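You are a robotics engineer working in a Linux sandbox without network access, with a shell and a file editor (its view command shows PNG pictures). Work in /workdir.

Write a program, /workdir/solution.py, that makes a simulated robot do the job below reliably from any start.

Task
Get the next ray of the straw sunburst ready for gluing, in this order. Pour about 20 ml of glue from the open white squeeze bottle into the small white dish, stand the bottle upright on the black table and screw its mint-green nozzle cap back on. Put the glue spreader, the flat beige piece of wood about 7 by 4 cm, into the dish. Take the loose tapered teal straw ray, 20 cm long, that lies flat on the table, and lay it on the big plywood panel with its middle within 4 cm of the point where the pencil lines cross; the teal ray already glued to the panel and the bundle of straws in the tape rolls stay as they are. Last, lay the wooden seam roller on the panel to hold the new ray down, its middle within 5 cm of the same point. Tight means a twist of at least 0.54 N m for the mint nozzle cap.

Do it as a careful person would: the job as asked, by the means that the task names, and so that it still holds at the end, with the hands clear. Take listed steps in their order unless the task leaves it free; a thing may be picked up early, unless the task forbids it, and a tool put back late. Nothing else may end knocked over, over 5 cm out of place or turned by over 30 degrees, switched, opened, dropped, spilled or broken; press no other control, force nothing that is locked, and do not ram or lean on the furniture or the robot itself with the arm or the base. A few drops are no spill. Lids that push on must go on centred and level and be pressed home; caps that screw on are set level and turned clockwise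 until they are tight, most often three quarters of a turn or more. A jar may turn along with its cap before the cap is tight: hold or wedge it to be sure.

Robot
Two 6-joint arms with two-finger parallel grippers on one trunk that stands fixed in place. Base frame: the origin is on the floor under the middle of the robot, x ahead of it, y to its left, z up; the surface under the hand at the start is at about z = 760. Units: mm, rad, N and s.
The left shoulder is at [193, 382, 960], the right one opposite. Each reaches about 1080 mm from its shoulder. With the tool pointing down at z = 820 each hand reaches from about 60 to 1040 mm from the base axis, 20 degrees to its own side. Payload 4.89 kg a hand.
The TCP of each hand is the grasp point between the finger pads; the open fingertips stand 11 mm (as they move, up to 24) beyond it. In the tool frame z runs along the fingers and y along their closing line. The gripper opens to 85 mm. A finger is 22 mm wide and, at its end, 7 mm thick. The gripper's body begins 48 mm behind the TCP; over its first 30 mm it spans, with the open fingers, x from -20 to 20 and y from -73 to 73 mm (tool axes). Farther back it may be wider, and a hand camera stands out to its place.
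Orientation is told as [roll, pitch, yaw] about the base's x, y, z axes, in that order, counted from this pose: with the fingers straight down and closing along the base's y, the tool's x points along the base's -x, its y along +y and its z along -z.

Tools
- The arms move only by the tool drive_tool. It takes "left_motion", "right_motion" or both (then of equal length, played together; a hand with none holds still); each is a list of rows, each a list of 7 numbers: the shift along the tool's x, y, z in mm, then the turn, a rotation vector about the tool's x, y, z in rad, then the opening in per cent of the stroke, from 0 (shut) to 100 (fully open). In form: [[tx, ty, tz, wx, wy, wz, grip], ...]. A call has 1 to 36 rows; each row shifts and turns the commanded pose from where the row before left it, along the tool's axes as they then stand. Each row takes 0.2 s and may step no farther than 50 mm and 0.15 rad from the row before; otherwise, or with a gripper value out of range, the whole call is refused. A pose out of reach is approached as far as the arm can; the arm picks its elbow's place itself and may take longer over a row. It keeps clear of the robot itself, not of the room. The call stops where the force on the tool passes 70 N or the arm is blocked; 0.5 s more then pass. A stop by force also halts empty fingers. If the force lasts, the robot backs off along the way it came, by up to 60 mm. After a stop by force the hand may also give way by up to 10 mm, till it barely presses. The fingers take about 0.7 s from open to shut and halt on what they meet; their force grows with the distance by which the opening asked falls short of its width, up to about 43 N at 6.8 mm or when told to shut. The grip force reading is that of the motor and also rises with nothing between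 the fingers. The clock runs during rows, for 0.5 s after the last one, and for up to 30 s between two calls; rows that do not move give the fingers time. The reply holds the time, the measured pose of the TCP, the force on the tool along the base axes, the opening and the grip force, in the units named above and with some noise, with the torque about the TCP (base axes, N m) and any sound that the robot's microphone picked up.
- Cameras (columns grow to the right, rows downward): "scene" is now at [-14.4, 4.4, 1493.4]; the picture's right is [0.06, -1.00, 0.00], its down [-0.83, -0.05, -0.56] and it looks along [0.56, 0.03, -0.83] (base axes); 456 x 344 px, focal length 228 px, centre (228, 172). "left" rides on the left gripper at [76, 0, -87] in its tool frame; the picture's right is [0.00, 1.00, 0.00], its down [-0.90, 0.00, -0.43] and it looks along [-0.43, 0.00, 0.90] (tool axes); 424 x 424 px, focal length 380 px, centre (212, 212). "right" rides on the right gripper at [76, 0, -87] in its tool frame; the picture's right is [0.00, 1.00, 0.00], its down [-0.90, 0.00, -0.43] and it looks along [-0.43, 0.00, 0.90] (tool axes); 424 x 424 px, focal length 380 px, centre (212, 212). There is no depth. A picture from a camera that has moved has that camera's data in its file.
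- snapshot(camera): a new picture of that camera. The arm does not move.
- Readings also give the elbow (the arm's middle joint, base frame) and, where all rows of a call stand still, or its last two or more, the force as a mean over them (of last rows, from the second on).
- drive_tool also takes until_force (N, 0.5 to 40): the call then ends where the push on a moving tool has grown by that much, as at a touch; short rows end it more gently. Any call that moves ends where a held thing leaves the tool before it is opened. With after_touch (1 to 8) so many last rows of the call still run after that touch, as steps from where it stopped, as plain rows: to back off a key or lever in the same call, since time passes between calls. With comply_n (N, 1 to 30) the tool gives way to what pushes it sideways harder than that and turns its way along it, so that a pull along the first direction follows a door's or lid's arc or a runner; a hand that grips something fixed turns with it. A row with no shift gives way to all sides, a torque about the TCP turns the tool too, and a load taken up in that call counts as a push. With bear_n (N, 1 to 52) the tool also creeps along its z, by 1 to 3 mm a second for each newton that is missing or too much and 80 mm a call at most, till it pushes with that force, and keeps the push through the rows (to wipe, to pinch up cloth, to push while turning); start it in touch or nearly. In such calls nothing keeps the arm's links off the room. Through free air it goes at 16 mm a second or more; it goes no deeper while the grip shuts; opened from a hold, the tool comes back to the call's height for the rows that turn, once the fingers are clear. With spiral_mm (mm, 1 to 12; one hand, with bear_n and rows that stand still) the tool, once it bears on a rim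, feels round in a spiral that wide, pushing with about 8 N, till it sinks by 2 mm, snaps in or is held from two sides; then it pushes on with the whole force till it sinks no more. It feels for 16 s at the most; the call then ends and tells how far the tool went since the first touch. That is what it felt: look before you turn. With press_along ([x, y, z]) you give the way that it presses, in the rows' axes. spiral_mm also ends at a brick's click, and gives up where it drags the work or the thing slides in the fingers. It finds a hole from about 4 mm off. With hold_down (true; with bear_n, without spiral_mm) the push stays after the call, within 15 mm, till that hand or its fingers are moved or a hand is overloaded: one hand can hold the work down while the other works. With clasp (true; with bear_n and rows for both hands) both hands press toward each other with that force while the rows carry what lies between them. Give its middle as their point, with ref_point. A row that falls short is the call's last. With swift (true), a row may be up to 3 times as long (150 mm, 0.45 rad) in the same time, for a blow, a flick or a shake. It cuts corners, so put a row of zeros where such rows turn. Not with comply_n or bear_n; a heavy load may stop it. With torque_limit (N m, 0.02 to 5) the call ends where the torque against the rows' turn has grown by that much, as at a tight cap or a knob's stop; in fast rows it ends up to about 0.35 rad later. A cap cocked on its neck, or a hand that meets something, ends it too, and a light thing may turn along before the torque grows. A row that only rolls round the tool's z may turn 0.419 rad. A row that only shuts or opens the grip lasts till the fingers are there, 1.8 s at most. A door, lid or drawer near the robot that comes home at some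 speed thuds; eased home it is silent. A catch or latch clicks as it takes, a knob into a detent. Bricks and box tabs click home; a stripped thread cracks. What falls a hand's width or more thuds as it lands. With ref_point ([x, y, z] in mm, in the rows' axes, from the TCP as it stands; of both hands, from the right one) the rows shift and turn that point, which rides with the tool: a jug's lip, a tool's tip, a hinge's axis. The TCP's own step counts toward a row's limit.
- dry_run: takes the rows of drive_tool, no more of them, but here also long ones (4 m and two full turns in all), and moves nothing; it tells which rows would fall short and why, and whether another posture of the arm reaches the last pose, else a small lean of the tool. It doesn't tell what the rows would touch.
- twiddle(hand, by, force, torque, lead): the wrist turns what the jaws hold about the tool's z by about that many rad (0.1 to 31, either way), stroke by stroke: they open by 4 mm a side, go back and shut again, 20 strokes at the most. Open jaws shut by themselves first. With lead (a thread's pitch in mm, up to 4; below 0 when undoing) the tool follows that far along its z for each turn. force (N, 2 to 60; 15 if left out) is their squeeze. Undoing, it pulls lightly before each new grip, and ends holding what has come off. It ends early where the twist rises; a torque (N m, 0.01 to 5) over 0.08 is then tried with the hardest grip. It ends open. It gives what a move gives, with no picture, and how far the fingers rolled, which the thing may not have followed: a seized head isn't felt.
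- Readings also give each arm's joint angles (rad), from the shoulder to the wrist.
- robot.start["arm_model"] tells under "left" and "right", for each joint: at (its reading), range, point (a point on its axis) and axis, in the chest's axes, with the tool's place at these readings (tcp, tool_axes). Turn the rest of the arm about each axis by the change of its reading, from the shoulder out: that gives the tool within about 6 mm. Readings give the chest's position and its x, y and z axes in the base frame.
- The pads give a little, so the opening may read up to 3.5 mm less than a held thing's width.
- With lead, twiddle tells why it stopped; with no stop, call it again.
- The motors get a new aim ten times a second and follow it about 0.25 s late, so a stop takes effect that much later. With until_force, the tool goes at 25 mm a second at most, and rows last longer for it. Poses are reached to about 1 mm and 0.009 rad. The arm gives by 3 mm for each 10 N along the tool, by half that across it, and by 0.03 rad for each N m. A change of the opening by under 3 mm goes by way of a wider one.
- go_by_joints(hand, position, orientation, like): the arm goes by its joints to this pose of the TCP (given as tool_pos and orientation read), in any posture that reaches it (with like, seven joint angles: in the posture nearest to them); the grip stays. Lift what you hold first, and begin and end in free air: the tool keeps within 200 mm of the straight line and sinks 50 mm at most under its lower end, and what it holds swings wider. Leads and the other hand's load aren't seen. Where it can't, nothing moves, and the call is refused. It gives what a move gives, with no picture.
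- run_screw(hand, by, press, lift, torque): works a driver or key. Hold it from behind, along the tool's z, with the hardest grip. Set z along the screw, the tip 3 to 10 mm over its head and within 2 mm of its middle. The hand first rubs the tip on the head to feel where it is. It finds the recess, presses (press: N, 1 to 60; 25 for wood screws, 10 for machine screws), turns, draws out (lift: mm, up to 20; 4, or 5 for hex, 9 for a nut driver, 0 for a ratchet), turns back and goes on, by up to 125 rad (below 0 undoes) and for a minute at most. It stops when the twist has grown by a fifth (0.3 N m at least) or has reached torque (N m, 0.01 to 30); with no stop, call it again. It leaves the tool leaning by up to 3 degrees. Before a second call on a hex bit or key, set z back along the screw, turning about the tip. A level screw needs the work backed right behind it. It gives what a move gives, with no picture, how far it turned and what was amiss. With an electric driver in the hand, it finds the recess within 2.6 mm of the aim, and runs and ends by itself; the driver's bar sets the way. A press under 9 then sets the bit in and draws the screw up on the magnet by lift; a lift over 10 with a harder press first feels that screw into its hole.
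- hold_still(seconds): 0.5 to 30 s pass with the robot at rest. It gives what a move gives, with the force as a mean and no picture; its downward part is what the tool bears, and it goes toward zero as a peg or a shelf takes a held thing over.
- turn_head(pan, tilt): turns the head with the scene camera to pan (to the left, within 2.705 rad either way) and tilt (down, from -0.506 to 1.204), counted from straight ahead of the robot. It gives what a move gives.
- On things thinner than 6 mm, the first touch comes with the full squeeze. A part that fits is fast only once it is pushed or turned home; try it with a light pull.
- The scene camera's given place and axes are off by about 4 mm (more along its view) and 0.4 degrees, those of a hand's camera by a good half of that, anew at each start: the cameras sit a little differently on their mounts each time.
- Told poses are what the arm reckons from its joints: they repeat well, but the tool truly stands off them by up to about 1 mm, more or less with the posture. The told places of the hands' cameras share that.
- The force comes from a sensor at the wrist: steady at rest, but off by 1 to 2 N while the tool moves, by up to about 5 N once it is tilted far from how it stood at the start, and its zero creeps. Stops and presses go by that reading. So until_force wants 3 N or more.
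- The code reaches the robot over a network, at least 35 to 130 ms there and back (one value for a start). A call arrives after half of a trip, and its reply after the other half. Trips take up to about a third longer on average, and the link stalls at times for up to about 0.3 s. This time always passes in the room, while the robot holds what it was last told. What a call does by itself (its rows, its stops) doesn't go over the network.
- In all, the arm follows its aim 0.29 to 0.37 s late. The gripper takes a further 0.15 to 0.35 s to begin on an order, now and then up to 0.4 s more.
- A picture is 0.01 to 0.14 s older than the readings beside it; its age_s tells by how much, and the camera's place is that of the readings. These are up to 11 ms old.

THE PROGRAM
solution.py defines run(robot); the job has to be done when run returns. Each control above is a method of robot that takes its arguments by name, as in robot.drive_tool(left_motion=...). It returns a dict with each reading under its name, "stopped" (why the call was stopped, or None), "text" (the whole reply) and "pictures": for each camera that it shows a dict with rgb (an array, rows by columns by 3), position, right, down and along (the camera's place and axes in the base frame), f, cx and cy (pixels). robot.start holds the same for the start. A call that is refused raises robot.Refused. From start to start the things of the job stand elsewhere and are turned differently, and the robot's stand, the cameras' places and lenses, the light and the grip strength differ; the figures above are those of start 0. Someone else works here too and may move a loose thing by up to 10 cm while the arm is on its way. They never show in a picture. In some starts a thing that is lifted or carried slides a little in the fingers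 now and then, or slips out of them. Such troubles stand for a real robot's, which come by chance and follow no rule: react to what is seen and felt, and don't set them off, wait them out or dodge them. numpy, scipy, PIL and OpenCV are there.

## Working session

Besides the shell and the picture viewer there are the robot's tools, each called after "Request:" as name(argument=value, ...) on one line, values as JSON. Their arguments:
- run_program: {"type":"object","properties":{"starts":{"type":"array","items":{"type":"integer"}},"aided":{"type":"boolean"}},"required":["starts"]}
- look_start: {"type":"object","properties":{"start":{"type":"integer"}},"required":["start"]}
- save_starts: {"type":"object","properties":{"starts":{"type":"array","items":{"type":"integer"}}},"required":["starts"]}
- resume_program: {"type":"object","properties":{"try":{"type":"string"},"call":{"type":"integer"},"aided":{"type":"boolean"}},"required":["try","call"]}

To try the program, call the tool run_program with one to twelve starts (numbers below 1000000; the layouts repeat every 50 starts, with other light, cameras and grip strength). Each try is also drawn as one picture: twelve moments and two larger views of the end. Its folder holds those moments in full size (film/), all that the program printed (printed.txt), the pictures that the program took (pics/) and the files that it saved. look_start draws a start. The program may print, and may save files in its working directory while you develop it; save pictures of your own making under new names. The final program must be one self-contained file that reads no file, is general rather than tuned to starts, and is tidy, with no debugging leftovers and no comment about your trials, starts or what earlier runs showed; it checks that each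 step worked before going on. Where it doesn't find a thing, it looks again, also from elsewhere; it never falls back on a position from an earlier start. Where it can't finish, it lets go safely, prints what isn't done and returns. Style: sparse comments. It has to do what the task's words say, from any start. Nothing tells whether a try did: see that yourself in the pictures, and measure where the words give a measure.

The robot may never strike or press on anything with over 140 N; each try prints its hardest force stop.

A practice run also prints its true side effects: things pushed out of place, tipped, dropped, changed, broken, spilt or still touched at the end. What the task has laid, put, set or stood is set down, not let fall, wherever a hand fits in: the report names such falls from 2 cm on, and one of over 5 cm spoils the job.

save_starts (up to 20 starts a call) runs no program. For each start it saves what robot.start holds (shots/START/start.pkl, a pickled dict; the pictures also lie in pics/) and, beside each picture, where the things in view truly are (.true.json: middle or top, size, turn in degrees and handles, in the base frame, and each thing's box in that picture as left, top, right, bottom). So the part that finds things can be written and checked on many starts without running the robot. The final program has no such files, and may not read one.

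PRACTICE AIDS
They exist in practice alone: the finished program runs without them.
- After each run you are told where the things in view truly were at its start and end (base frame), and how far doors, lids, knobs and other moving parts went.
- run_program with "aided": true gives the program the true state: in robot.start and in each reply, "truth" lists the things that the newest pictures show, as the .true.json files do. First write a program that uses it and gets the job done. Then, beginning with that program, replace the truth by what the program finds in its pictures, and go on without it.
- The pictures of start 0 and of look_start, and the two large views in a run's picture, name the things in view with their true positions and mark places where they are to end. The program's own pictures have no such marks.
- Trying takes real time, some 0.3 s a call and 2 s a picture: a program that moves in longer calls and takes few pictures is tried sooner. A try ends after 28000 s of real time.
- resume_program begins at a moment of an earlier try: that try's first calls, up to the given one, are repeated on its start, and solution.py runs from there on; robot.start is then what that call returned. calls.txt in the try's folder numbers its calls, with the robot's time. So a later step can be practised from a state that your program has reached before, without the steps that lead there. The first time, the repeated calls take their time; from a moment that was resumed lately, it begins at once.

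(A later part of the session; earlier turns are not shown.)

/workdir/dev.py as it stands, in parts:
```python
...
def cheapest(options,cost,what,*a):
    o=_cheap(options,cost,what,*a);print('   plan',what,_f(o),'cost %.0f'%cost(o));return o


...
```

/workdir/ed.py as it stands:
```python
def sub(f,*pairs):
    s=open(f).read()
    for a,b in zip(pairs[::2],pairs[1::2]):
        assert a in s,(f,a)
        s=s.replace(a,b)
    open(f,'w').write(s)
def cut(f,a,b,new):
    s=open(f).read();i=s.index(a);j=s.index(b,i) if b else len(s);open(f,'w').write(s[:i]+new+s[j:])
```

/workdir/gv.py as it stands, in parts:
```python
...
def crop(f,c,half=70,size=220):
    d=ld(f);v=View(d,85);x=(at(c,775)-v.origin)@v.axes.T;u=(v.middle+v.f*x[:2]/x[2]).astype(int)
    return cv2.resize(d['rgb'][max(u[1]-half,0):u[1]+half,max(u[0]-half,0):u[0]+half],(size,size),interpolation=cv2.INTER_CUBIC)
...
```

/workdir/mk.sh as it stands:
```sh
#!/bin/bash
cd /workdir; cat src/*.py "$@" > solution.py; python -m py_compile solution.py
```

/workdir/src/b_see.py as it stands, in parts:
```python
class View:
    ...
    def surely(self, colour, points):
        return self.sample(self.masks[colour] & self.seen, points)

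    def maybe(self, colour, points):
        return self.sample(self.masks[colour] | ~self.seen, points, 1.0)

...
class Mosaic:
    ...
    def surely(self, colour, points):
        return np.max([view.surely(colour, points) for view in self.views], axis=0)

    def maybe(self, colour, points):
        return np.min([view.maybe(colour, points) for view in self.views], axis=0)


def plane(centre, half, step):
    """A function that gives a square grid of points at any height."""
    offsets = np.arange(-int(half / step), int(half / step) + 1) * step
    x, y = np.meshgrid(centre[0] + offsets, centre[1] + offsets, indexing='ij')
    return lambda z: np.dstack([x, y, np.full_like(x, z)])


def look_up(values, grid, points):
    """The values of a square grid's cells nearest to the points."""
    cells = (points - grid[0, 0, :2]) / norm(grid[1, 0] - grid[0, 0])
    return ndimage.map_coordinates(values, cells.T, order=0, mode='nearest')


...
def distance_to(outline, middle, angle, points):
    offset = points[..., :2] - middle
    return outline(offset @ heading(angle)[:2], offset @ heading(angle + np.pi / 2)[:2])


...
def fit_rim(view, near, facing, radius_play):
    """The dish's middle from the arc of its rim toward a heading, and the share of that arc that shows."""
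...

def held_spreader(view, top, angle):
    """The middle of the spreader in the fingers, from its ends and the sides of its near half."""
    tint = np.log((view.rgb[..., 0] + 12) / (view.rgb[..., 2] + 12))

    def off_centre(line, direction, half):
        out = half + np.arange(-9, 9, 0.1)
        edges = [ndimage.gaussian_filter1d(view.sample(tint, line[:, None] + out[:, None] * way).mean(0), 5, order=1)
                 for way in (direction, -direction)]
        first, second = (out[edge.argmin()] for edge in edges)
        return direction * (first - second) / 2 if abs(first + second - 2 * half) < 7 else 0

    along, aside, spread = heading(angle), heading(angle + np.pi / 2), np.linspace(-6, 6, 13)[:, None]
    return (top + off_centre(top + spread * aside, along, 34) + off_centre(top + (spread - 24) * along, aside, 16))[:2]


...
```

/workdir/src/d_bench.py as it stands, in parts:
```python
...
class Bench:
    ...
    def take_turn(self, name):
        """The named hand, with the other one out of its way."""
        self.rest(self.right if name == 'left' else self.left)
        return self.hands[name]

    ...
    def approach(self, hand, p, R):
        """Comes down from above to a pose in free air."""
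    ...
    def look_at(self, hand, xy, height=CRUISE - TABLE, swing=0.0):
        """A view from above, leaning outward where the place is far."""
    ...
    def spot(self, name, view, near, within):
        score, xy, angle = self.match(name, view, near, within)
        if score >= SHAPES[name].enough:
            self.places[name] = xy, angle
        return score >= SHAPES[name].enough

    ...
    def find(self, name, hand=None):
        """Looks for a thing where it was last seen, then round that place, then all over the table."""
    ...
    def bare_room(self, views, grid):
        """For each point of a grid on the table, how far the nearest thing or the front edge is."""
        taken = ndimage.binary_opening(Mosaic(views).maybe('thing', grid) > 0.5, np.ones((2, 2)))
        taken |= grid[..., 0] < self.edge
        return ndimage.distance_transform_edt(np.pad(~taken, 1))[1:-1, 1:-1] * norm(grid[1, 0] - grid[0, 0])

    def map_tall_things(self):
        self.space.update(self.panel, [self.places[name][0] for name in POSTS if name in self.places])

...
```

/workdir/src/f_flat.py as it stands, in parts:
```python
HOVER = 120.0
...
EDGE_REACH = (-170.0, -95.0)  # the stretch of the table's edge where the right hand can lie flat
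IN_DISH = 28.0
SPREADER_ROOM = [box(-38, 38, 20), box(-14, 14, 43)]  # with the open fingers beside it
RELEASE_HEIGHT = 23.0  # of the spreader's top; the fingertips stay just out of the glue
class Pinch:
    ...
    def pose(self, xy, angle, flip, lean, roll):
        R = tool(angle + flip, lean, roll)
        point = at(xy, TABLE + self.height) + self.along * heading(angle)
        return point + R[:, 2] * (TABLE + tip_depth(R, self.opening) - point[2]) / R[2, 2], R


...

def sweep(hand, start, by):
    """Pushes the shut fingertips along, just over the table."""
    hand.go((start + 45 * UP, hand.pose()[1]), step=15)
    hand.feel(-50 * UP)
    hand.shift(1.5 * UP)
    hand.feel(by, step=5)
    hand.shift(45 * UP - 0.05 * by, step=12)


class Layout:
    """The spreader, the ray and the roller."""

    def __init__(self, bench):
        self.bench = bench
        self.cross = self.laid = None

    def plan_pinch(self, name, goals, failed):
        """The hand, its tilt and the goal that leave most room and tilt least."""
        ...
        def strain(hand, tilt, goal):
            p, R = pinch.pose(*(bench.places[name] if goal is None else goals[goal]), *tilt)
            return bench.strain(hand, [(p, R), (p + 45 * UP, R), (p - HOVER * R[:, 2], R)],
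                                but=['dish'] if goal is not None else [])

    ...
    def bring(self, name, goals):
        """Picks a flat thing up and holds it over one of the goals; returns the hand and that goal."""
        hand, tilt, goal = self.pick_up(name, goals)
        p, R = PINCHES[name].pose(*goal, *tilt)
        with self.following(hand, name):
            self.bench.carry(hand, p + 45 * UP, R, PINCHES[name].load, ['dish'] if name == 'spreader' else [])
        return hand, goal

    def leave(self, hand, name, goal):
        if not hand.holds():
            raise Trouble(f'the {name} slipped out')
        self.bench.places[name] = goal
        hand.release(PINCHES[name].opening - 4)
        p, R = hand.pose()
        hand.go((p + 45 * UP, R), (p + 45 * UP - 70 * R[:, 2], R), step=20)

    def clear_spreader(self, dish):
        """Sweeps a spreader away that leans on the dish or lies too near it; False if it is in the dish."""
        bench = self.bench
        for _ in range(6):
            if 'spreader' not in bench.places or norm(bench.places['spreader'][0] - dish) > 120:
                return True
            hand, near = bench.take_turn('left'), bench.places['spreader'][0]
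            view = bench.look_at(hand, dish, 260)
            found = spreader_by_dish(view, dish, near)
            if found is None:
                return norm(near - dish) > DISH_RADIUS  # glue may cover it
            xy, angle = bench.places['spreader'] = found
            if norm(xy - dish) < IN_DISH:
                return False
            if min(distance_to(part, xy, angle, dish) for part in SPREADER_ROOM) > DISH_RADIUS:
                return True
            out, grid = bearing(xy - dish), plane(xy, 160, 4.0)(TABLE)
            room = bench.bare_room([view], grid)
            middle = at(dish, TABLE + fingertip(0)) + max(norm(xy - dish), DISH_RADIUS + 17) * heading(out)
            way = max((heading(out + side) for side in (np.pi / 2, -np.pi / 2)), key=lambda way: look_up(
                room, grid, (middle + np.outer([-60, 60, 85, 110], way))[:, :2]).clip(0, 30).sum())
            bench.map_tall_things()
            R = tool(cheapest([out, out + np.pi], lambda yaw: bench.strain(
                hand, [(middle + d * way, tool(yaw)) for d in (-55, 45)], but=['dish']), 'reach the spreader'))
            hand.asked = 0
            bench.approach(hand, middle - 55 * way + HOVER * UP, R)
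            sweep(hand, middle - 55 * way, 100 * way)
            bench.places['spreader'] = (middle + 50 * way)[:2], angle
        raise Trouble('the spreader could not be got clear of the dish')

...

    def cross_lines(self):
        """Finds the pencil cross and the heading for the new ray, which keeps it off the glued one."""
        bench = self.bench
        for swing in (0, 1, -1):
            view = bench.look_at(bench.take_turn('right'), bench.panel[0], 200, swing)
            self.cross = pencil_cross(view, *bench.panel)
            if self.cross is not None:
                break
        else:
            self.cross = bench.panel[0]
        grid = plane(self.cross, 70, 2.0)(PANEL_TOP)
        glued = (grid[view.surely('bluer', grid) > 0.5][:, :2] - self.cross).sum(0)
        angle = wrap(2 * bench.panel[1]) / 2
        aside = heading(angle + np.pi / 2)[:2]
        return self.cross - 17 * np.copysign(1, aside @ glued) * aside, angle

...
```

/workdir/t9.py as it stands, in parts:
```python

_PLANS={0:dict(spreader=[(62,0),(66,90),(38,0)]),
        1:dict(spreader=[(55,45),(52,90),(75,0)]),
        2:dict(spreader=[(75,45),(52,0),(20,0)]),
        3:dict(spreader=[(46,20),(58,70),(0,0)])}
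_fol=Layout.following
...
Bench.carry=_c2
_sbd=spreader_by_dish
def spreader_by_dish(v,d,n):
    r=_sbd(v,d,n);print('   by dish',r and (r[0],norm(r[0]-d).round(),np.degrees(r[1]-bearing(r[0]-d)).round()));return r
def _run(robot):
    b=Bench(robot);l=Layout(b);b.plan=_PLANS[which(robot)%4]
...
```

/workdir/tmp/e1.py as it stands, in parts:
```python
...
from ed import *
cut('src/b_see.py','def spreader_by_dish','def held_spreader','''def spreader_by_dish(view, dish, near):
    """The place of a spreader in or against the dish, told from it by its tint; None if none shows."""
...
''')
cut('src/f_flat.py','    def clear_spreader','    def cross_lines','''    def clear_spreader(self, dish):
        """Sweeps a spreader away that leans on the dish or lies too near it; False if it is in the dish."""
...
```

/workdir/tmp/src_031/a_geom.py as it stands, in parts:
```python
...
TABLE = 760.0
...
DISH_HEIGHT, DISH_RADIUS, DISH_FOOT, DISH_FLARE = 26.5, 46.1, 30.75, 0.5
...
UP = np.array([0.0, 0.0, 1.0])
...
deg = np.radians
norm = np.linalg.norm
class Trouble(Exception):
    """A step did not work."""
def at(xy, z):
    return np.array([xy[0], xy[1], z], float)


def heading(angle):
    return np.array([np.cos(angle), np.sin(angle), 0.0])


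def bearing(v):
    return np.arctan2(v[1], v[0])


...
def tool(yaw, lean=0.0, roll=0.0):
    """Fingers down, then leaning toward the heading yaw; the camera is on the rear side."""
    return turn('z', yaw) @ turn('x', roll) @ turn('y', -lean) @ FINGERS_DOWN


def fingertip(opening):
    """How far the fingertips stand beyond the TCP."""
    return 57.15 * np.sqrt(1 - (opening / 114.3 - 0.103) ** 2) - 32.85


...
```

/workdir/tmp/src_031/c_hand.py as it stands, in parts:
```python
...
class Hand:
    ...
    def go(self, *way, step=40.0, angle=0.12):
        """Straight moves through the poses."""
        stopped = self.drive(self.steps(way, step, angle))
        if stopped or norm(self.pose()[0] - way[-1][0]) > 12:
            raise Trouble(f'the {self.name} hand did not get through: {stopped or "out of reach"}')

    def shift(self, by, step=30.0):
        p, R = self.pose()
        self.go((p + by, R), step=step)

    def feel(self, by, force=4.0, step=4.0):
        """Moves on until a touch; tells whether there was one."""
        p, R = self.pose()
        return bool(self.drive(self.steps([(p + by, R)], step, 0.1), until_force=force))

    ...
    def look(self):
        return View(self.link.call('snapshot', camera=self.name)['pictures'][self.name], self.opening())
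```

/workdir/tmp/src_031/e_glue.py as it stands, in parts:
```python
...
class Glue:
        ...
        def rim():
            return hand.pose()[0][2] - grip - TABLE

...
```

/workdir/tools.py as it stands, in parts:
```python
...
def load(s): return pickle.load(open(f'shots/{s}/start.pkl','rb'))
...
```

```bash
cd /workdir && for s in 6 1 0; do echo == $s; grep -E "truth|by dish|feel|Trouble|STOP|plan reach" runs/033_start$s/log.txt | cut -c1-150 | sed -n 6,48p; done
```

```text
== 6
   [33] truth spreader [739. 613. 804.] -157.0 0 off [-3.  1. 23.]
   [34] truth spreader [737. 613. 762.] -153.0 0 off [-1.  0. 65.]
Trouble: TEST spreader let fall at (75, 45).
   by dish (array([734.14, 613.92]), np.float64(75.0), np.float64(-126.0))
   plan reach the spreader -0.364 cost 20
  [48 t111] left.feel [] -> True [715.5 562.8 796.7] 0.0
  [50 t117] left.feel [] -> False [750.  655.8 798.4] 0.0
   by dish (array([733.44, 613.41]), np.float64(74.0), np.float64(-126.0))
   plan reach the spreader -0.374 cost 21
  [58 t131] left.feel [] -> True [713.1 562.3 798.3] 0.0
  [60 t137] left.feel [] -> False [749.6 655.3 799.9] 0.0
   by dish (array([733.75, 613.95]), np.float64(74.0), np.float64(-126.0))
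   plan reach the spreader -0.366 cost 21
  [68 t152] left.feel [] -> True [714.6 563.  795.9] 0.0
  [70 t158] left.feel [] -> False [749.7 656.5 798.4] 0.0
   by dish (array([733.4 , 613.88]), np.float64(74.0), np.float64(-125.0))
   plan reach the spreader -0.368 cost 21
  [78 t172] left.feel [] -> True [713.9 562.4 796.7] 0.0
  [80 t178] left.feel [] -> False [749.4 656.5 798.5] 0.0
   by dish (array([734.38, 613.94]), np.float64(75.0), np.float64(-126.0))
   plan reach the spreader 2.78 cost 20
  [88 t195] left.feel [] -> True [715.1 562.7 794.7] 0.0
  [90 t200] left.feel [] -> False [750.3 655.6 796.6] 0.0
   by dish (array([733.71, 613.68]), np.float64(74.0), np.float64(-125.0))
   plan reach the spreader -0.369 cost 21
  [98 t218] left.feel [] -> True [714.2 563.3 794.1] 0.0
  [100 t223] left.feel [] -> False [750.  655.2 795.3] 0.0
Trouble: the spreader could not be got clear of the dish.
   by dish (array([733.82, 613.97]), np.float64(74.0), np.float64(-125.0))
   plan reach the spreader -0.368 cost 21
  [114 t248] left.feel [] -> True [714.7 562.7 794.3] 0.0
  [116 t254] left.feel [] -> False [750.6 656.6 796.6] 0.0
   by dish (array([733.77, 613.55]), np.float64(74.0), np.float64(-125.0))
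   plan reach the spreader -0.374 cost 21
  [124 t268] left.feel [] -> True [714.  562.5 793.4] 0.0
  [126 t274] left.feel [] -> False [750.7 654.9 795.6] 0.0
   by dish (array([733.89, 613.76]), np.float64(74.0), np.float64(-125.0))
   plan reach the spreader -0.371 cost 21
  [134 t288] left.feel [] -> True [714.3 562.7 793. ] 0.0
  [136 t294] left.feel [] -> False [749.7 655.7 794.8] 0.0
   by dish (array([733.66, 613.57]), np.float64(74.0), np.float64(-125.0))
   plan reach the spreader -0.374 cost 21
  [144 t308] left.feel [] -> True [714.1 562.8 792.5] 0.0
== 1
   [33] truth spreader [769. 621. 805.] -167.0 0 off [ 0. -0. 22.]
   [34] truth spreader [774. 609. 762.] -151.0 0 off [-5. 12. 65.]
Trouble: TEST spreader let fall at (55, 45).
   by dish (array([777.1 , 608.24]), np.float64(69.0), np.float64(-104.0))
   plan reach the spreader -0.658 cost 11
  [48 t119] left.feel [] -> True [743.4 564.8 783.9] 0.0
   [50] truth spreader [824. 682. 762.] -141.0 0 off [-20. -38.  23.]
  [50 t124] left.feel [] -> False [804.1 643.7 785. ] 0.0
   by dish (array([822.26, 679.82]), np.float64(104.0), np.float64(-157.0))
  [60 t139] left.feel [] -> True [825.7 681.5 781.1] 47.9
   [63] truth spreader [825. 681. 804.] -141.0 0 off [ 0.  0. 21.]
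   [64] truth spreader [773. 665. 805.] -73.0 0 off [-0. -0. 21.]
   [65] truth spreader [798. 672. 762.] -74.0 180 off [-25.  -7.  64.]
Trouble: TEST spreader let fall at (52, 90).
   by dish (array([797.02, 670.49]), np.float64(78.0), np.float64(90.0))
   plan reach the spreader 0.266 cost 37
  [79 t174] left.feel [] -> True [783.1 723.7 783.7] 0.0
   [81] truth spreader [821. 588. 762.] -74.0 180 off [-12.  39.  23.]
  [81 t180] left.feel [] -> False [809.5 626.7 785.1] 0.0
   by dish (array([819.26, 588.17]), np.float64(115.0), np.float64(137.0))
  [91 t196] left.feel [] -> True [820.9 588.7 781.1] 47.9
   [94] truth spreader [821. 589. 805.] -75.0 179 off [ 0. -0. 21.]
   [95] truth spreader [786. 611. 804.] -32.0 179 off [ 0.  0. 22.]
   [96] truth spreader [787. 610. 775.] -32.0 157 off [-1.  1. 51.]
Trouble: TEST spreader let fall at (75, 0).
   by dish (array([791.84, 611.47]), np.float64(79.0), np.float64(166.0))
   plan reach the spreader -0.511 cost 0
  [110 t233] left.feel [] -> True [765.  563.  783.8] 0.0
   [112] truth spreader [819. 673. 762.] -29.0 180 off [ -6. -22.  23.]
  [112 t238] left.feel [] -> False [813.  651.1 784.8] 0.0
   by dish (array([817.9 , 671.34]), np.float64(97.0), np.float64(139.0))
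   plan reach the spreader 0.22 cost 46
  [120 t254] left.feel [] -> True [806.2 724.6 783.9] 0.0
   [122] truth spreader [819. 653. 762.] -15.0 180 off [-3. 28. 24.]
  [122 t258] left.feel [] -> True [816.  680.9 786. ] 0.0
   by dish (array([817.76, 652.03]), np.float64(95.0), np.float64(164.0))
  [132 t275] left.feel [] -> True [818.8 653.1 781.2] 48.5
   [135] truth spreader [819. 653. 804.] -15.0 180 off [-0. -0. 22.]
   [136] truth spreader [722. 650. 804.] -179.0 180 off [ 1. -0. 22.]
   [138] truth spreader [720. 651. 781.] -179.0 180 off [ 1.  0. 22.]
   [139] truth spreader [720. 653. 774.] -180.0 167 off [ 1. -2. 29.]
   by dish (array([723.98, 653.18]), np.float64(3.0), np.float64(-249.0))
  done truth spreader [720.0, 653.0, 774.0] 167
== 0
   [33] truth spreader [771. 612. 805.] 143.0 0 off [-0.  1. 21.]
   [34] truth spreader [772. 611. 778.] 142.0 29 off [-1.  2. 48.]
Trouble: TEST spreader let fall at (62, 0).
   by dish (array([775.28, 615.04]), np.float64(66.0), np.float64(157.0))
   plan reach the spreader -0.579 cost 6
  [48 t125] left.feel [] -> True [746.1 568.9 783. ] 0.0
   [50] truth spreader [810. 662. 762.] 147.0 0 off [-16. -18.  22.]
  [50 t130] left.feel [] -> True [793.9 643.6 784. ] 0.0
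   by dish (array([805.41, 662.21]), np.float64(86.0), np.float64(140.0))
   plan reach the spreader 0.129 cost 20
  [58 t147] left.feel [] -> True [798.2 716.1 783.1] 0.0
   [60] truth spreader [811. 645. 770.] 160.0 32 off [-8. 30. 15.]
  [60 t151] left.feel [] -> True [803.1 675.  785.1] 0.0
   [61] truth spreader [810. 641. 762.] 160.0 0 off [-8. 39. 68.]
   by dish (array([806.08, 642.19]), np.float64(87.0), np.float64(166.0))
   plan reach the spreader -0.103 cost 2
  [68 t167] left.feel [] -> True [812.4 697.1 783.1] 0.0
   [70] truth spreader [810. 636. 771.] 164.0 39 off [-2. 22. 15.]
  [70 t171] left.feel [] -> True [808.1 658.3 785.6] 0.0
   [71] truth spreader [809. 631. 762.] 164.0 0 off [-0. 33. 67.]
   by dish (array([804.68, 632.13]), np.float64(87.0), np.float64(177.0))
  [80 t190] left.feel [] -> True [809.8 632.6 780.7] 48.0
   [83] truth spreader [809. 632. 804.] 165.0 0 off [ 1.  1. 21.]
   [84] truth spreader [785. 638. 805.] 79.0 0 off [-0. -0. 21.]
   [85] truth spreader [785. 638. 762.] 78.0 0 off [-0. -0. 64.]
Trouble: TEST spreader let fall at (66, 90).
   by dish (array([783.46, 637.56]), np.float64(64.0), np.float64(91.0))
   plan reach the spreader -0.213 cost 0
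  [99 t226] left.feel [] -> True [794.9 691.4 782.8] 0.0
   [101] truth spreader [783. 629. 762.] 78.0 0 off [ 8. 43. 24.]
  [101 t229] left.feel [] -> True [790.6 671.6 785.5] 0.0
   by dish (array([781.5 , 628.45]), np.float64(65.0), np.float64(96.0))
   plan reach the spreader -0.357 cost 0
  [109 t245] left.feel [] -> True [800.3 679.6 782.9] 0.0
   [111] truth spreader [775. 609. 762.] 73.0 0 off [15. 42. 23.]
  [111 t248] left.feel [] -> True [789.6 651.3 785.1] 0.0
   by dish (array([773.03, 607.51]), np.float64(68.0), np.float64(108.0))
   plan reach the spreader -0.695 cost 16
  [119 t265] left.feel [] -> True [738.6 565.4 783.2] 0.0
   [121] truth spreader [788. 623. 762.] 72.0 0 off [-34. -38.  22.]
  [121 t268] left.feel [] -> True [754.3 584.8 784.2] 0.0
   by dish (array([784.88, 623.94]), np.float64(70.0), np.float64(96.0))
   plan reach the spreader -0.401 cost 0
```

```bash
cd /workdir && grep -E "truth|by dish|Trouble|STOP" runs/033_start0/log.txt | cut -c1-150 | tail -8; echo; grep -E "truth|by dish|Trouble|STOP|match dish" runs/033_start3/log.txt | cut -c1-150 | head -30; python3 - <<'EOF'
import json,glob
f=sorted(glob.glob('/workdir/shots/0/pics/*.true.json'))
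for x in f:
    for t in (json.load(open(x)) if isinstance(json.load(open(x)),list) else json.load(open(x)).get('things',[])):
        if 'spreader' in t['name'] or 'dish' in t['name']: print(t)
EOF
```

```text
   by dish (array([819.35, 631.89]), np.float64(100.0), np.float64(68.0))
   [200] truth spreader [824. 631. 804.] 56.0 0 off [ 0.  1. 21.]
   [201] truth spreader [757. 644. 805.] -11.0 0 off [ 0.  1. 21.]
   [202] truth spreader [747. 646. 782.] -10.0 29 off [11. -2. 44.]
Trouble: TEST spreader let fall at (38, 0).
   by dish None
  done truth spreader [747.0, 646.0, 782.0] 29
  done truth dish [720.0, 650.0, 774.0] 0

   match dish 0.98 [757.86 581.35] 0
   [31] truth spreader [794. 455. 762.] 149.0 0 off [-1.  2. 23.]
   [32] truth spreader [795. 454. 802.] 149.0 0 off [-1.  3. 23.]
   [33] truth spreader [771. 535. 804.] 125.0 0 off [-1.  2. 23.]
   [34] truth spreader [780. 522. 780.] 115.0 32 off [-10.  15.  46.]
Trouble: TEST spreader let fall at (46, 20).
   match dish 0.92 [757.19 582.02] 0
   by dish (array([784.54, 527.27]), np.float64(61.0), np.float64(157.0))
   [47] truth spreader [778. 432. 762.] 118.0 0 off [-41.  69.  67.]
   by dish None
   [63] truth spreader [776. 432. 805.] 117.0 0 off [-1.  2. 22.]
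   [64] STOP stopped in row 10 (left hand): the held thing left the tool; the commanded pose is now the measured one
   [64] truth spreader [761. 477. 762.] 149.0 0 off [ 7. 20. 64.]
Trouble: the left hand did not get through: stopped in row 10 (left hand): the held thing left the tool; the commanded pose is now the measured one.
   match dish 0.98 [757.86 582.02] 0
   by dish (array([758.5 , 482.66]), np.float64(99.0), np.float64(240.0))
   [79] truth spreader [789. 474. 762.] 142.0 0 off [-44.   9.  24.]
   by dish (array([786.82, 479.49]), np.float64(107.0), np.float64(216.0))
   [92] truth spreader [788. 473. 804.] 143.0 0 off [-2.  3. 22.]
   [93] truth spreader [759. 578. 804.] 104.0 0 off [-1.  4. 23.]
   [94] truth spreader [757. 577. 772.] 103.0 0 off [ 1.  5. 54.]
Trouble: TEST spreader let fall at (0, 0).
   match dish 0.69 [757.86 581.35] 0
   match dish 0.68 [759.19 578.02] 0
   match dish 0.67 [753.19 582.02] 0
   match dish 0.64 [865.33 926.  ] 0
   match dish 0.62 [758. 582.] 0
   match dish 0.65 [758.   580.67] 0
   match dish 0.67 [760.   582.67] 0
   match dish 0.16 [934.   770.67] 0
{'name': 'white glue dish', 'centre': [720.0, 650.0, 774.0], 'size': [94.0, 92.0, 27.0], 'yaw': 90.0, 'tilt': 0, 'foot_top_z': [760.0, 787.0], 'box': [103, 352, 162, 400]}
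{'name': 'veneer glue spreader', 'centre': [835.0, 563.0, 762.0], 'size': [68.0, 32.0, 4.0], 'yaw': 73.0, 'tilt': 0, 'foot_top_z': [760.0, 764.0], 'box': [71, 405, 112, 424]}
{'name': 'white glue dish', 'centre': [720.0, 650.0, 774.0], 'size': [94.0, 92.0, 27.0], 'yaw': 90.0, 'tilt': 0, 'foot_top_z': [760.0, 787.0]}
{'name': 'veneer glue spreader', 'centre': [835.0, 563.0, 762.0], 'size': [68.0, 32.0, 4.0], 'yaw': 73.0, 'tilt': 0, 'foot_top_z': [760.0, 764.0]}
{'name': 'white glue dish', 'centre': [720.0, 650.0, 774.0], 'size': [94.0, 92.0, 27.0], 'yaw': 90.0, 'tilt': 0, 'foot_top_z': [760.0, 787.0], 'box': [83, 113, 105, 129]}
{'name': 'veneer glue spreader', 'centre': [835.0, 563.0, 762.0], 'size': [68.0, 32.0, 4.0], 'yaw': 73.0, 'tilt': 0, 'foot_top_z': [760.0, 764.0], 'box': [116, 104, 131, 112]}
```

```bash
cd /workdir && ls runs/033_start0/pics | tail -3; ls runs/033_start1/pics | tail -2; python3 -c "
from PIL import Image
import glob
fs=[sorted(glob.glob('runs/033_start0/pics/*left.png'))[-1],sorted(glob.glob('runs/033_start1/pics/*left.png'))[-1]]
im=Image.new('RGB',(1200,600))
for i,f in enumerate(fs): im.paste(Image.open(f).crop((112,80,312,280)).resize((600,600),Image.LANCZOS),(600*i,0))
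im.save('tmp.png')"
```

```text
247_left.png
249_left.json
249_left.png
173_left.json
173_left.png
```

View /workdir/tmp.png

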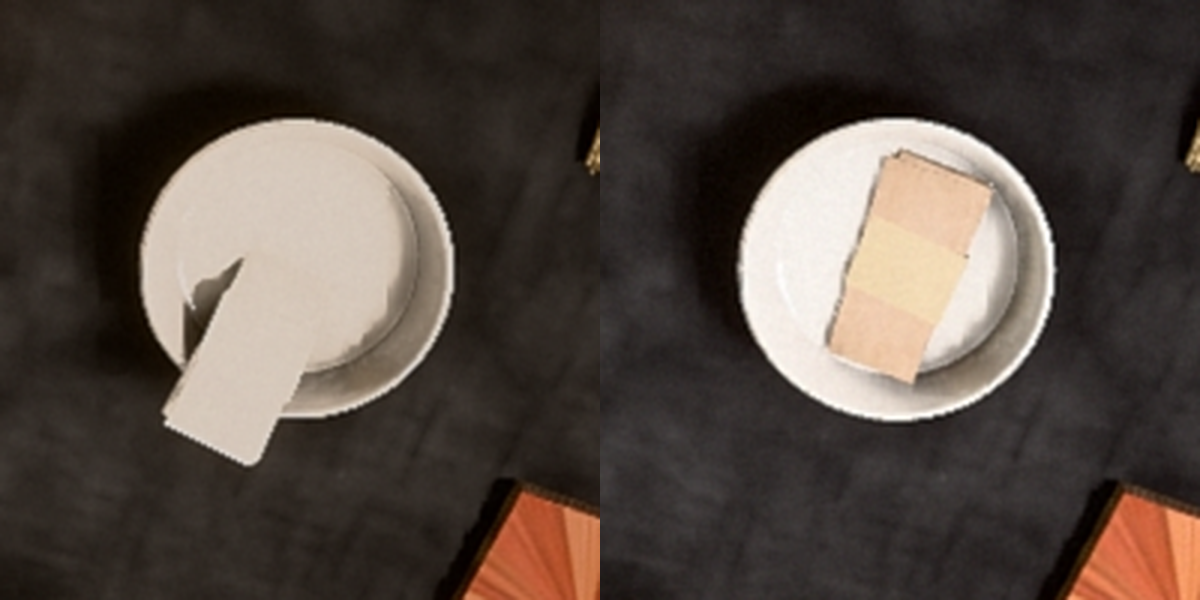

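```bash
cd /workdir && cat > tmp/e2.py <<'EOF'
import sys; sys.path.insert(0,'/workdir')
from ed import *
cut('src/b_see.py','def spreader_by_dish','def held_spreader','''def new_at_rim(view, before, dish):
    """The points of a beige thing that has come to lie over or against the dish's rim, or None."""
    grid = plane(dish, 120, 2.0)(TABLE + DISH_HEIGHT)
    beyond = norm(grid[..., :2] - dish, axis=2) - DISH_RADIUS
    new = (view.surely('beige', grid) > 0.5) & ~ndimage.binary_dilation(before.maybe('thing', grid) > 0.5)
    labels = ndimage.label(ndimage.binary_opening(new & (beyond > 3), np.ones((3, 3))))[0]
    patches = [grid[labels == label][:, :2] for label in np.unique(labels[beyond < 14]) if label]
    return max((points for points in patches if len(points) > 30), key=len, default=None)


''')
cut('src/f_flat.py','    def clear_spreader','    def cross_lines','''    def push(self, strokes, height):
        """Moves the shut fingertips along the roomiest of the strokes, so high over the table."""
        bench, hand = self.bench, self.bench.take_turn('left')
        bench.map_tall_things()

        def cost(option):
            (start, end), yaw = strokes[option[0]], option[1]
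            return 25 * sum(norm(start - other) < 25 for other in self.pushed_from) + bench.strain(
                hand, [(at(xy, TABLE + fingertip(0)), tool(yaw + bearing(end - start))) for xy in (start, end)],
                but=['dish'])

        index, yaw = cheapest(list(itertools.product(range(len(strokes)), deg([90, -90, 0, 180]))), cost, 'push it')
        start, end = (at(xy, TABLE + fingertip(0)) for xy in strokes[index])
        R = tool(yaw + bearing(end - start))
        self.pushed_from.append(start[:2])
        hand.asked = 0
        bench.approach(hand, start + HOVER * UP, R)
        hand.go((start + 45 * UP, R), step=15)
        if hand.feel(-50 * UP) and hand.pose()[0][2] < start[2] + 3:
            hand.shift(height * UP)
            hand.feel(end - start, force=5, step=5)
        hand.shift(45 * UP + 0.05 * (start - end), step=12)

    def spreader_in_dish(self):
        """Whether it lies in the dish, after pushing it in or away where it is on or by the rim."""
        bench = self.bench
        for _ in range(6):
            dish, last = bench.places['dish'][0], bench.places['spreader'][0]
            view = bench.look_at(bench.take_turn('left'), dish)
            dish = bench.places['dish'][0] if bench.spot('dish', view, dish, 120) else dish
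            if norm(last - dish) > 30 and bench.spot('spreader', view, last, 100):
                points, angle = bench.places['spreader']
                if min(distance_to(part, points, angle, dish) for part in SPREADER_ROOM) > DISH_RADIUS:
                    return False
            else:
                points = new_at_rim(view, self.dish_view, dish)
                if points is None:
                    return norm(last - dish) < DISH_RADIUS + 15
            offsets = np.atleast_2d(points) - dish
            out = heading(bearing(offsets.mean(0)))[:2]
            across = np.array([-out[1], out[0]])
            if (offsets @ out).max() < 72 and 15 < np.ptp(offsets @ across) < 46:
                # Only an end juts out.
                self.push([(dish + 88 * out, dish + 38 * out)], DISH_HEIGHT + 3)
                bench.places['spreader'] = dish, 0.0
                continue
            middle = dish + max(offsets.mean(0) @ out, DISH_RADIUS + 21) * out
            grid = plane(middle, 160, 4.0)(TABLE)
            room = bench.bare_room([view], grid)
            ways = sorted((across, -across), key=lambda way: -look_up(
                room, grid, middle + np.outer([-55, 60, 85, 110], way)).clip(0, 30).sum())
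            self.push([(middle - 55 * way, middle + 45 * way) for way in ways], 0.7)
            bench.places['spreader'] = middle, 0.0
        raise Trouble('the spreader could not be got clear of the rim')

    def place_spreader(self):
        bench = self.bench
        if self.dish_view is not None and 'spreader' in bench.places and self.spreader_in_dish():
            return
        dish = bench.find('dish')[0]
        self.dish_view = self.dish_view or bench.look_at(bench.take_turn('left'), dish)
        hand, goal = self.bring('spreader', [(dish, angle) for angle in deg(np.arange(0, 360, 30))])
        # Rim and spreader are measured in one picture, so the camera's own error drops out.
        view, (p, R) = hand.look(), hand.pose()
        angle, top = bearing(-R[:, 0]), at(dish, TABLE + 3.7 + p[2] - hand.taken_at[0][2])
        middle, share = fit_rim(view, dish, angle + np.pi, 3)
        if share < 0.55:
            raise Trouble('the dish is gone from its place')
        hand.shift(at(middle - held_spreader(view, top, angle), TABLE + RELEASE_HEIGHT - top[2]), step=8)
        self.leave(hand, 'spreader', goal)
        if not self.spreader_in_dish():
            raise Trouble('the spreader does not lie in the dish')

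''')
cut('src/f_flat.py','def sweep(','class Layout','')
sub('src/f_flat.py','IN_DISH = 28.0\n','','self.cross = self.laid = None','self.cross = self.laid = self.dish_view = None\n        self.pushed_from = []')
sub('t9.py','''_sbd=spreader_by_dish
def spreader_by_dish(v,d,n):
    r=_sbd(v,d,n);print('   by dish',r and (r[0],norm(r[0]-d).round(),np.degrees(r[1]-bearing(r[0]-d)).round()));return r
''','''_sbd=new_at_rim
def new_at_rim(v,b,d):
    r=_sbd(v,b,d);print('   by dish',None if r is None else (len(r),r.mean(0),norm(r-d,axis=1).max().round()));return r
''','[(62,0),(66,90),(38,0)]','[(66,90),(38,0)]','[(55,45),(52,90),(75,0)]','[(55,45),(75,0),(30,0)]','[(75,45),(52,0),(20,0)]','[(75,45),(52,0),(20,0)]','[(46,20),(58,70),(0,0)]','[(46,20),(25,80)]')
EOF
python3 tmp/e2.py && ./mk.sh dev.py which.py t9.py; grep -n "tint" src/*.py | cut -c1-120
```

```text
src/b_see.py:28:        self.tint = (b + 20) / (r + 20)
src/b_see.py:29:        self.tint /= np.median(self.tint[light])
src/b_see.py:32:                           'bluer': (self.tint > 1.16) & ~black, 'yellower': self.tint < 0.87})
src/b_see.py:230:    tint = np.log((view.rgb[..., 0] + 12) / (view.rgb[..., 2] + 12))
src/b_see.py:234:        edges = [ndimage.gaussian_filter1d(view.sample(tint, line[:, None] + out[:, None] * way).mean(0
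```

```bash
cd /workdir && sed -i 's/self\.tint/tint/g' src/b_see.py && ./mk.sh dev.py which.py t9.py
```

```text
(no output)
```

Request:
run_program(starts=[0,1,6,3], aided=true)

```text
start 0: the program ran to its end; ended at 193 s after 85 calls; force stops 0; side effects: spreader doesn't lie flat; picture: runs/034_start0/film.png
truly, at the start (base frame, mm): white glue bottle middle [491.0, 637.0, 833.0], turned 23.0 degrees; white glue dish middle [720.0, 650.0, 774.0], turned 90.0 degrees; black work table top [760.0, 250.0, 760.0], turned 90.0 degrees; veneer glue spreader middle [835.0, 563.0, 762.0], turned 73.0 degrees; cut teal ray middle [600.0, -80.0, 760.0], its own corners [[700.0, -84.0, 760.0], [500.0, -71.0, 760.0], [500.0, -80.0, 760.0], [700.0, -85.0, 760.0]], 100% lying open; pencilled plywood panel middle [699.0, 249.0, 765.0], turned 135.0 degrees; wooden seam roller middle [780.0, 59.0, 773.0], turned 135.0 degrees; veneer slip middle [584.0, 34.0, 760.0], turned 92.0 degrees; press platen middle [585.0, 985.0, 858.0], slid to 0.0 (shut 0.0, open 58.0); seam roller wheel middle [738.0, 8.0, 775.0], turned to -1.4 degrees (shut 0.0, open 360.0); small hammer middle [604.0, -205.0, 771.0], turned 28.0 degrees
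truly, at the end (base frame, mm): white glue bottle middle [491.0, 637.0, 833.0], turned 23.0 degrees; white glue dish middle [720.0, 650.0, 774.0], turned 90.0 degrees; black work table top [760.0, 250.0, 760.0], turned 90.0 degrees; veneer glue spreader middle [718.0, 645.0, 775.0], turned 89.0 degrees; cut teal ray middle [600.0, -80.0, 760.0], its own corners [[700.0, -84.0, 760.0], [500.0, -71.0, 760.0], [500.0, -80.0, 760.0], [700.0, -85.0, 760.0]], 100% lying open; pencilled plywood panel middle [699.0, 249.0, 765.0], turned 135.0 degrees; wooden seam roller middle [780.0, 59.0, 773.0], turned 135.0 degrees; masking tape roll middle [651.0, 484.0, 814.0], turned -70.0 degrees; straw sliver middle [651.0, 485.0, 787.0], its own corners [[673.0, 454.0, 760.0], [627.0, 513.0, 817.0], [630.0, 515.0, 817.0], [676.0, 456.0, 760.0]], 100% lying open; masking tape roll middle [651.0, 484.0, 778.0], turned 160.0 degrees; red glue brush middle [570.0, 725.0, 764.0], turned 6.0 degrees; straw sliver middle [674.0, 494.0, 761.0], its own corners [[687.0, 472.0, 760.0], [666.0, 518.0, 760.0], [661.0, 515.0, 760.0], [681.0, 470.0, 760.0]], 100% lying open; mint nozzle cap middle [510.0, 470.0, 786.0], turned 90.0 degrees; rust straw coaster middle [825.0, 800.0, 765.0], turned 88.0 degrees; white straightedge middle [672.0, 380.0, 773.0], turned 90.0 degrees; sponge middle [940.0, 600.0, 776.0]
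truly, parts that move: press platen slides from 0 (shut) to 58 (open) mm: 0 at the start, 0 to 0 on the way, 0 at the end; seam roller wheel turns from 0 (shut) to 360 (open) degrees: -1.4 at the start, -1.4 to -1.4 on the way, -1.4 at the end; press hand wheel turns from 0 (shut) to 2088 (open) degrees: 0 at the start, 0 to 0 on the way, 0 at the end
done survey
done feel_edge
Trouble: TEST spreader let fall at (66, 90).
Trouble: TEST spreader let fall at (38, 0).
done place_spreader
  done truth spreader [718.0, 645.0, 775.0] 15
  done truth dish [720.0, 650.0, 774.0] 0

start 1: the program ran to its end; ended at 358 s after 188 calls; force stops 0; side effects: none; picture: runs/034_start1/film.png
truly, at the start (base frame, mm): white glue bottle middle [518.0, 602.0, 833.0], turned -37.0 degrees; white glue dish middle [720.0, 650.0, 774.0], turned 90.0 degrees; black work table top [760.0, 250.0, 760.0], turned 90.0 degrees; veneer glue spreader middle [834.0, 580.0, 762.0], turned -140.0 degrees; cut teal ray middle [600.0, -80.0, 760.0], its own corners [[700.0, -84.0, 760.0], [500.0, -71.0, 760.0], [500.0, -80.0, 760.0], [700.0, -85.0, 760.0]], 100% lying open; pencilled plywood panel middle [699.0, 249.0, 765.0], turned 135.0 degrees; wooden seam roller middle [780.0, 59.0, 773.0], turned 135.0 degrees; veneer slip middle [584.0, 34.0, 760.0], turned 92.0 degrees; seam roller wheel middle [738.0, 8.0, 775.0], turned to -1.4 degrees (shut 0.0, open 360.0); masking tape roll middle [850.0, -60.0, 886.0], turned 70.0 degrees; masking tape roll middle [851.0, -58.0, 850.0], turned -30.0 degrees; mint nozzle cap middle [510.0, 470.0, 786.0], turned 90.0 degrees; long teal straw middle [875.0, -82.0, 889.0], its own corners [[814.0, -70.0, 761.0], [949.0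, -109.0, 1008.0], [952.0, -101.0, 1008.0], [817.0, -62.0, 760.0]], 91% lying open; long teal straw middle [884.0, -63.0, 892.0], its own corners [[814.0, -51.0, 760.0], [972.0, -87.0, 1011.0], [974.0, -79.0, 1011.0], [816.0, -43.0, 760.0]], 93% lying open; long teal straw middle [891.0, -75.0, 896.0], its own corners [[813.0, -60.0, 760.0], [997.0, -107.0, 1009.0], [1000.0, -99.0, 1009.0], [815.0, -52.0, 760.0]], 100% lying open; masking tape roll middle [849.0, -62.0, 814.0], turned -130.0 degrees
truly, at the end (base frame, mm): white glue bottle middle [518.0, 602.0, 833.0], turned -37.0 degrees; white glue dish middle [720.0, 650.0, 774.0], turned 90.0 degrees; black work table top [760.0, 250.0, 760.0], turned 90.0 degrees; cut teal ray middle [600.0, -80.0, 760.0], its own corners [[700.0, -84.0, 760.0], [500.0, -71.0, 760.0], [500.0, -80.0, 760.0], [700.0, -85.0, 760.0]], 100% lying open; pencilled plywood panel middle [699.0, 249.0, 765.0], turned 135.0 degrees; wooden seam roller middle [780.0, 59.0, 773.0], turned 135.0 degrees; mint nozzle cap middle [510.0, 470.0, 786.0], turned 90.0 degrees; masking tape roll middle [654.0, 482.0, 814.0], turned -73.0 degrees
truly, parts that move: seam roller wheel turns from 0 (shut) to 360 (open) degrees: -1.4 at the start, -1.4 to -1.4 on the way, -1.4 at the end; press hand wheel turns from 0 (shut) to 2088 (open) degrees: 0 at the start, 0 to 0 on the way, 0 at the end; press platen slides from 0 (shut) to 58 (open) mm: 0 at the start, 0 to 0 on the way, 0 at the end
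done survey
done feel_edge
Trouble: TEST spreader let fall at (55, 45).
Trouble: TEST spreader let fall at (75, 0).
Trouble: the spreader was not found.
Trouble: the spreader was not found.
Trouble: the spreader was not found.
NOT done place_spreader
  done truth spreader [722.0, 568.0, 762.0] 0
  done truth dish [720.0, 650.0, 774.0] 0

start 6: the program ran to its end; ended at 423 s after 205 calls; force stops 0; side effects: none; picture: runs/034_start6/film.png
truly, at the start (base frame, mm): white glue bottle middle [500.0, 644.0, 833.0], turned 24.0 degrees; white glue dish middle [667.0, 639.0, 774.0], turned 1.0 degrees; black work table top [760.0, 250.0, 760.0], turned 90.0 degrees; veneer glue spreader middle [819.0, 582.0, 762.0], turned -164.0 degrees; cut teal ray middle [600.0, -80.0, 760.0], its own corners [[700.0, -84.0, 760.0], [500.0, -71.0, 760.0], [500.0, -80.0, 760.0], [700.0, -85.0, 760.0]], 100% lying open; pencilled plywood panel middle [699.0, 249.0, 765.0], turned 135.0 degrees; wooden seam roller middle [780.0, 59.0, 773.0], turned 135.0 degrees; mint nozzle cap middle [510.0, 470.0, 786.0], turned 90.0 degrees; masking tape roll middle [656.0, 490.0, 814.0], turned -70.0 degrees; straw sliver middle [654.0, 489.0, 787.0], its own corners [[674.0, 456.0, 760.0], [632.0, 518.0, 817.0], [635.0, 520.0, 817.0], [677.0, 458.0, 760.0]], 100% lying open; masking tape roll middle [656.0, 489.0, 778.0], turned 160.0 degrees; straw sliver middle [675.0, 496.0, 761.0], its own corners [[687.0, 474.0, 760.0], [669.0, 520.0, 760.0], [664.0, 518.0, 760.0], [681.0, 472.0, 760.0]], 100% lying open; white straightedge middle [672.0, 380.0, 773.0], turned 90.0 degrees; veneer slip middle [584.0, 34.0, 760.0], turned 92.0 degrees; red glue brush middle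 [570.0, 725.0, 764.0], turned 6.0 degrees; seam roller wheel middle [738.0, 8.0, 775.0], turned to -1.4 degrees (shut 0.0, open 360.0)
truly, at the end (base frame, mm): white glue bottle middle [500.0, 644.0, 833.0], turned 24.0 degrees; white glue dish middle [667.0, 639.0, 774.0], turned 1.0 degrees; black work table top [760.0, 250.0, 760.0], turned 90.0 degrees; cut teal ray middle [600.0, -80.0, 760.0], its own corners [[700.0, -84.0, 760.0], [500.0, -71.0, 760.0], [500.0, -80.0, 760.0], [700.0, -85.0, 760.0]], 100% lying open; pencilled plywood panel middle [699.0, 249.0, 765.0], turned 135.0 degrees; wooden seam roller middle [780.0, 59.0, 773.0], turned 135.0 degrees; mint nozzle cap middle [510.0, 470.0, 786.0], turned 90.0 degrees; masking tape roll middle [656.0, 497.0, 814.0], turned -73.0 degrees; red glue brush middle [570.0, 725.0, 764.0], turned 6.0 degrees
truly, parts that move: seam roller wheel turns from 0 (shut) to 360 (open) degrees: -1.4 at the start, -1.4 to -1.4 on the way, -1.4 at the end; press platen slides from 0 (shut) to 58 (open) mm: 0 at the start, 0 to 0 on the way, 0 at the end; press hand wheel turns from 0 (shut) to 2088 (open) degrees: 0 at the start, 0 to 0 on the way, 0 at the end
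done survey
done feel_edge
Trouble: TEST spreader let fall at (75, 45).
Trouble: TEST spreader let fall at (52, 0).
Trouble: the spreader was not found.
Trouble: the spreader was not found.
Trouble: the spreader was not found.
NOT done place_spreader
  done truth spreader [669.0, 540.0, 762.0] 0
  done truth dish [667.0, 639.0, 774.0] 0

start 3: the program ran to its end; ended at 192 s after 83 calls; force stops 0; side effects: spreader doesn't lie flat; picture: runs/034_start3/film.png
truly, at the start (base frame, mm): white glue bottle middle [486.0, 466.0, 833.0], turned 22.0 degrees; white glue dish middle [757.0, 577.0, 774.0], turned 76.0 degrees; black work table top [760.0, 150.0, 760.0], turned 90.0 degrees; veneer glue spreader middle [796.0, 457.0, 762.0], turned 150.0 degrees; cut teal ray middle [600.0, -180.0, 760.0], its own corners [[700.0, -184.0, 760.0], [500.0, -171.0, 760.0], [500.0, -180.0, 760.0], [700.0, -185.0, 760.0]], 100% lying open; pencilled plywood panel middle [699.0, 149.0, 765.0], turned 135.0 degrees; wooden seam roller middle [780.0, -41.0, 773.0], turned 135.0 degrees; mint nozzle cap middle [510.0, 370.0, 786.0], turned 90.0 degrees; veneer slip middle [584.0, -66.0, 760.0], turned 92.0 degrees; masking tape roll middle [656.0, 390.0, 814.0], turned -70.0 degrees; red glue brush middle [570.0, 625.0, 764.0], turned 6.0 degrees; straw sliver middle [654.0, 389.0, 787.0], its own corners [[674.0, 356.0, 760.0], [632.0, 418.0, 817.0], [635.0, 420.0, 817.0], [677.0, 358.0, 760.0]], 100% lying open; masking tape roll middle [656.0, 389.0, 778.0], turned 160.0 degrees; seam roller wheel middle [738.0, -92.0, 775.0], turned to -1.4 degrees (shut 0.0, open 360.0); straw sliver middle [675.0, 396.0, 761.0], its own corners [[687.0, 374.0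, 760.0], [669.0, 420.0, 760.0], [664.0, 418.0, 760.0], [681.0, 372.0, 760.0]], 100% lying open; white straightedge middle [672.0, 280.0, 773.0], turned 90.0 degrees
truly, at the end (base frame, mm): white glue bottle middle [486.0, 466.0, 833.0], turned 22.0 degrees; white glue dish middle [757.0, 577.0, 774.0], turned 76.0 degrees; black work table top [760.0, 150.0, 760.0], turned 90.0 degrees; veneer glue spreader middle [761.0, 567.0, 777.0], turned 13.0 degrees; cut teal ray middle [600.0, -180.0, 760.0], its own corners [[700.0, -184.0, 760.0], [500.0, -171.0, 760.0], [500.0, -180.0, 760.0], [700.0, -185.0, 760.0]], 100% lying open; pencilled plywood panel middle [699.0, 149.0, 765.0], turned 135.0 degrees; wooden seam roller middle [780.0, -41.0, 773.0], turned 135.0 degrees; masking tape roll middle [656.0, 390.0, 814.0], turned -70.0 degrees; red glue brush middle [570.0, 625.0, 764.0], turned 6.0 degrees; straw sliver middle [654.0, 389.0, 787.0], its own corners [[674.0, 356.0, 760.0], [632.0, 418.0, 817.0], [635.0, 420.0, 817.0], [677.0, 358.0, 760.0]], 100% lying open; masking tape roll middle [656.0, 389.0, 778.0], turned 160.0 degrees; rust straw coaster middle [825.0, 700.0, 765.0], turned 88.0 degrees; straw sliver middle [675.0, 396.0, 761.0], its own corners [[687.0, 374.0, 760.0], [669.0, 420.0, 760.0], [664.0, 418.0, 760.0], [681.0, 372.0, 760.0]], 100% lying open; sponge middle [940.0, 500.0, 776.0]; plywood coaster blank middle [960.0, 620.0, 764.0], turned 93.0 degrees; mint nozzle cap middle [510.0, 370.0, 786.0], turned 90.0 degrees
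truly, parts that move: seam roller wheel turns from 0 (shut) to 360 (open) degrees: -1.4 at the start, -1.4 to -1.4 on the way, -1.4 at the end; press platen slides from 0 (shut) to 58 (open) mm: 0 at the start, 0 to 0 on the way, 0 at the end; press hand wheel turns from 0 (shut) to 2088 (open) degrees: 0 at the start, 0 to 0 on the way, 0 at the end
done survey
done feel_edge
Trouble: TEST spreader let fall at (46, 20).
Trouble: TEST spreader let fall at (25, 80).
done place_spreader
  done truth spreader [761.0, 567.0, 777.0] 31
  done truth dish [757.0, 577.0, 774.0] 0
```

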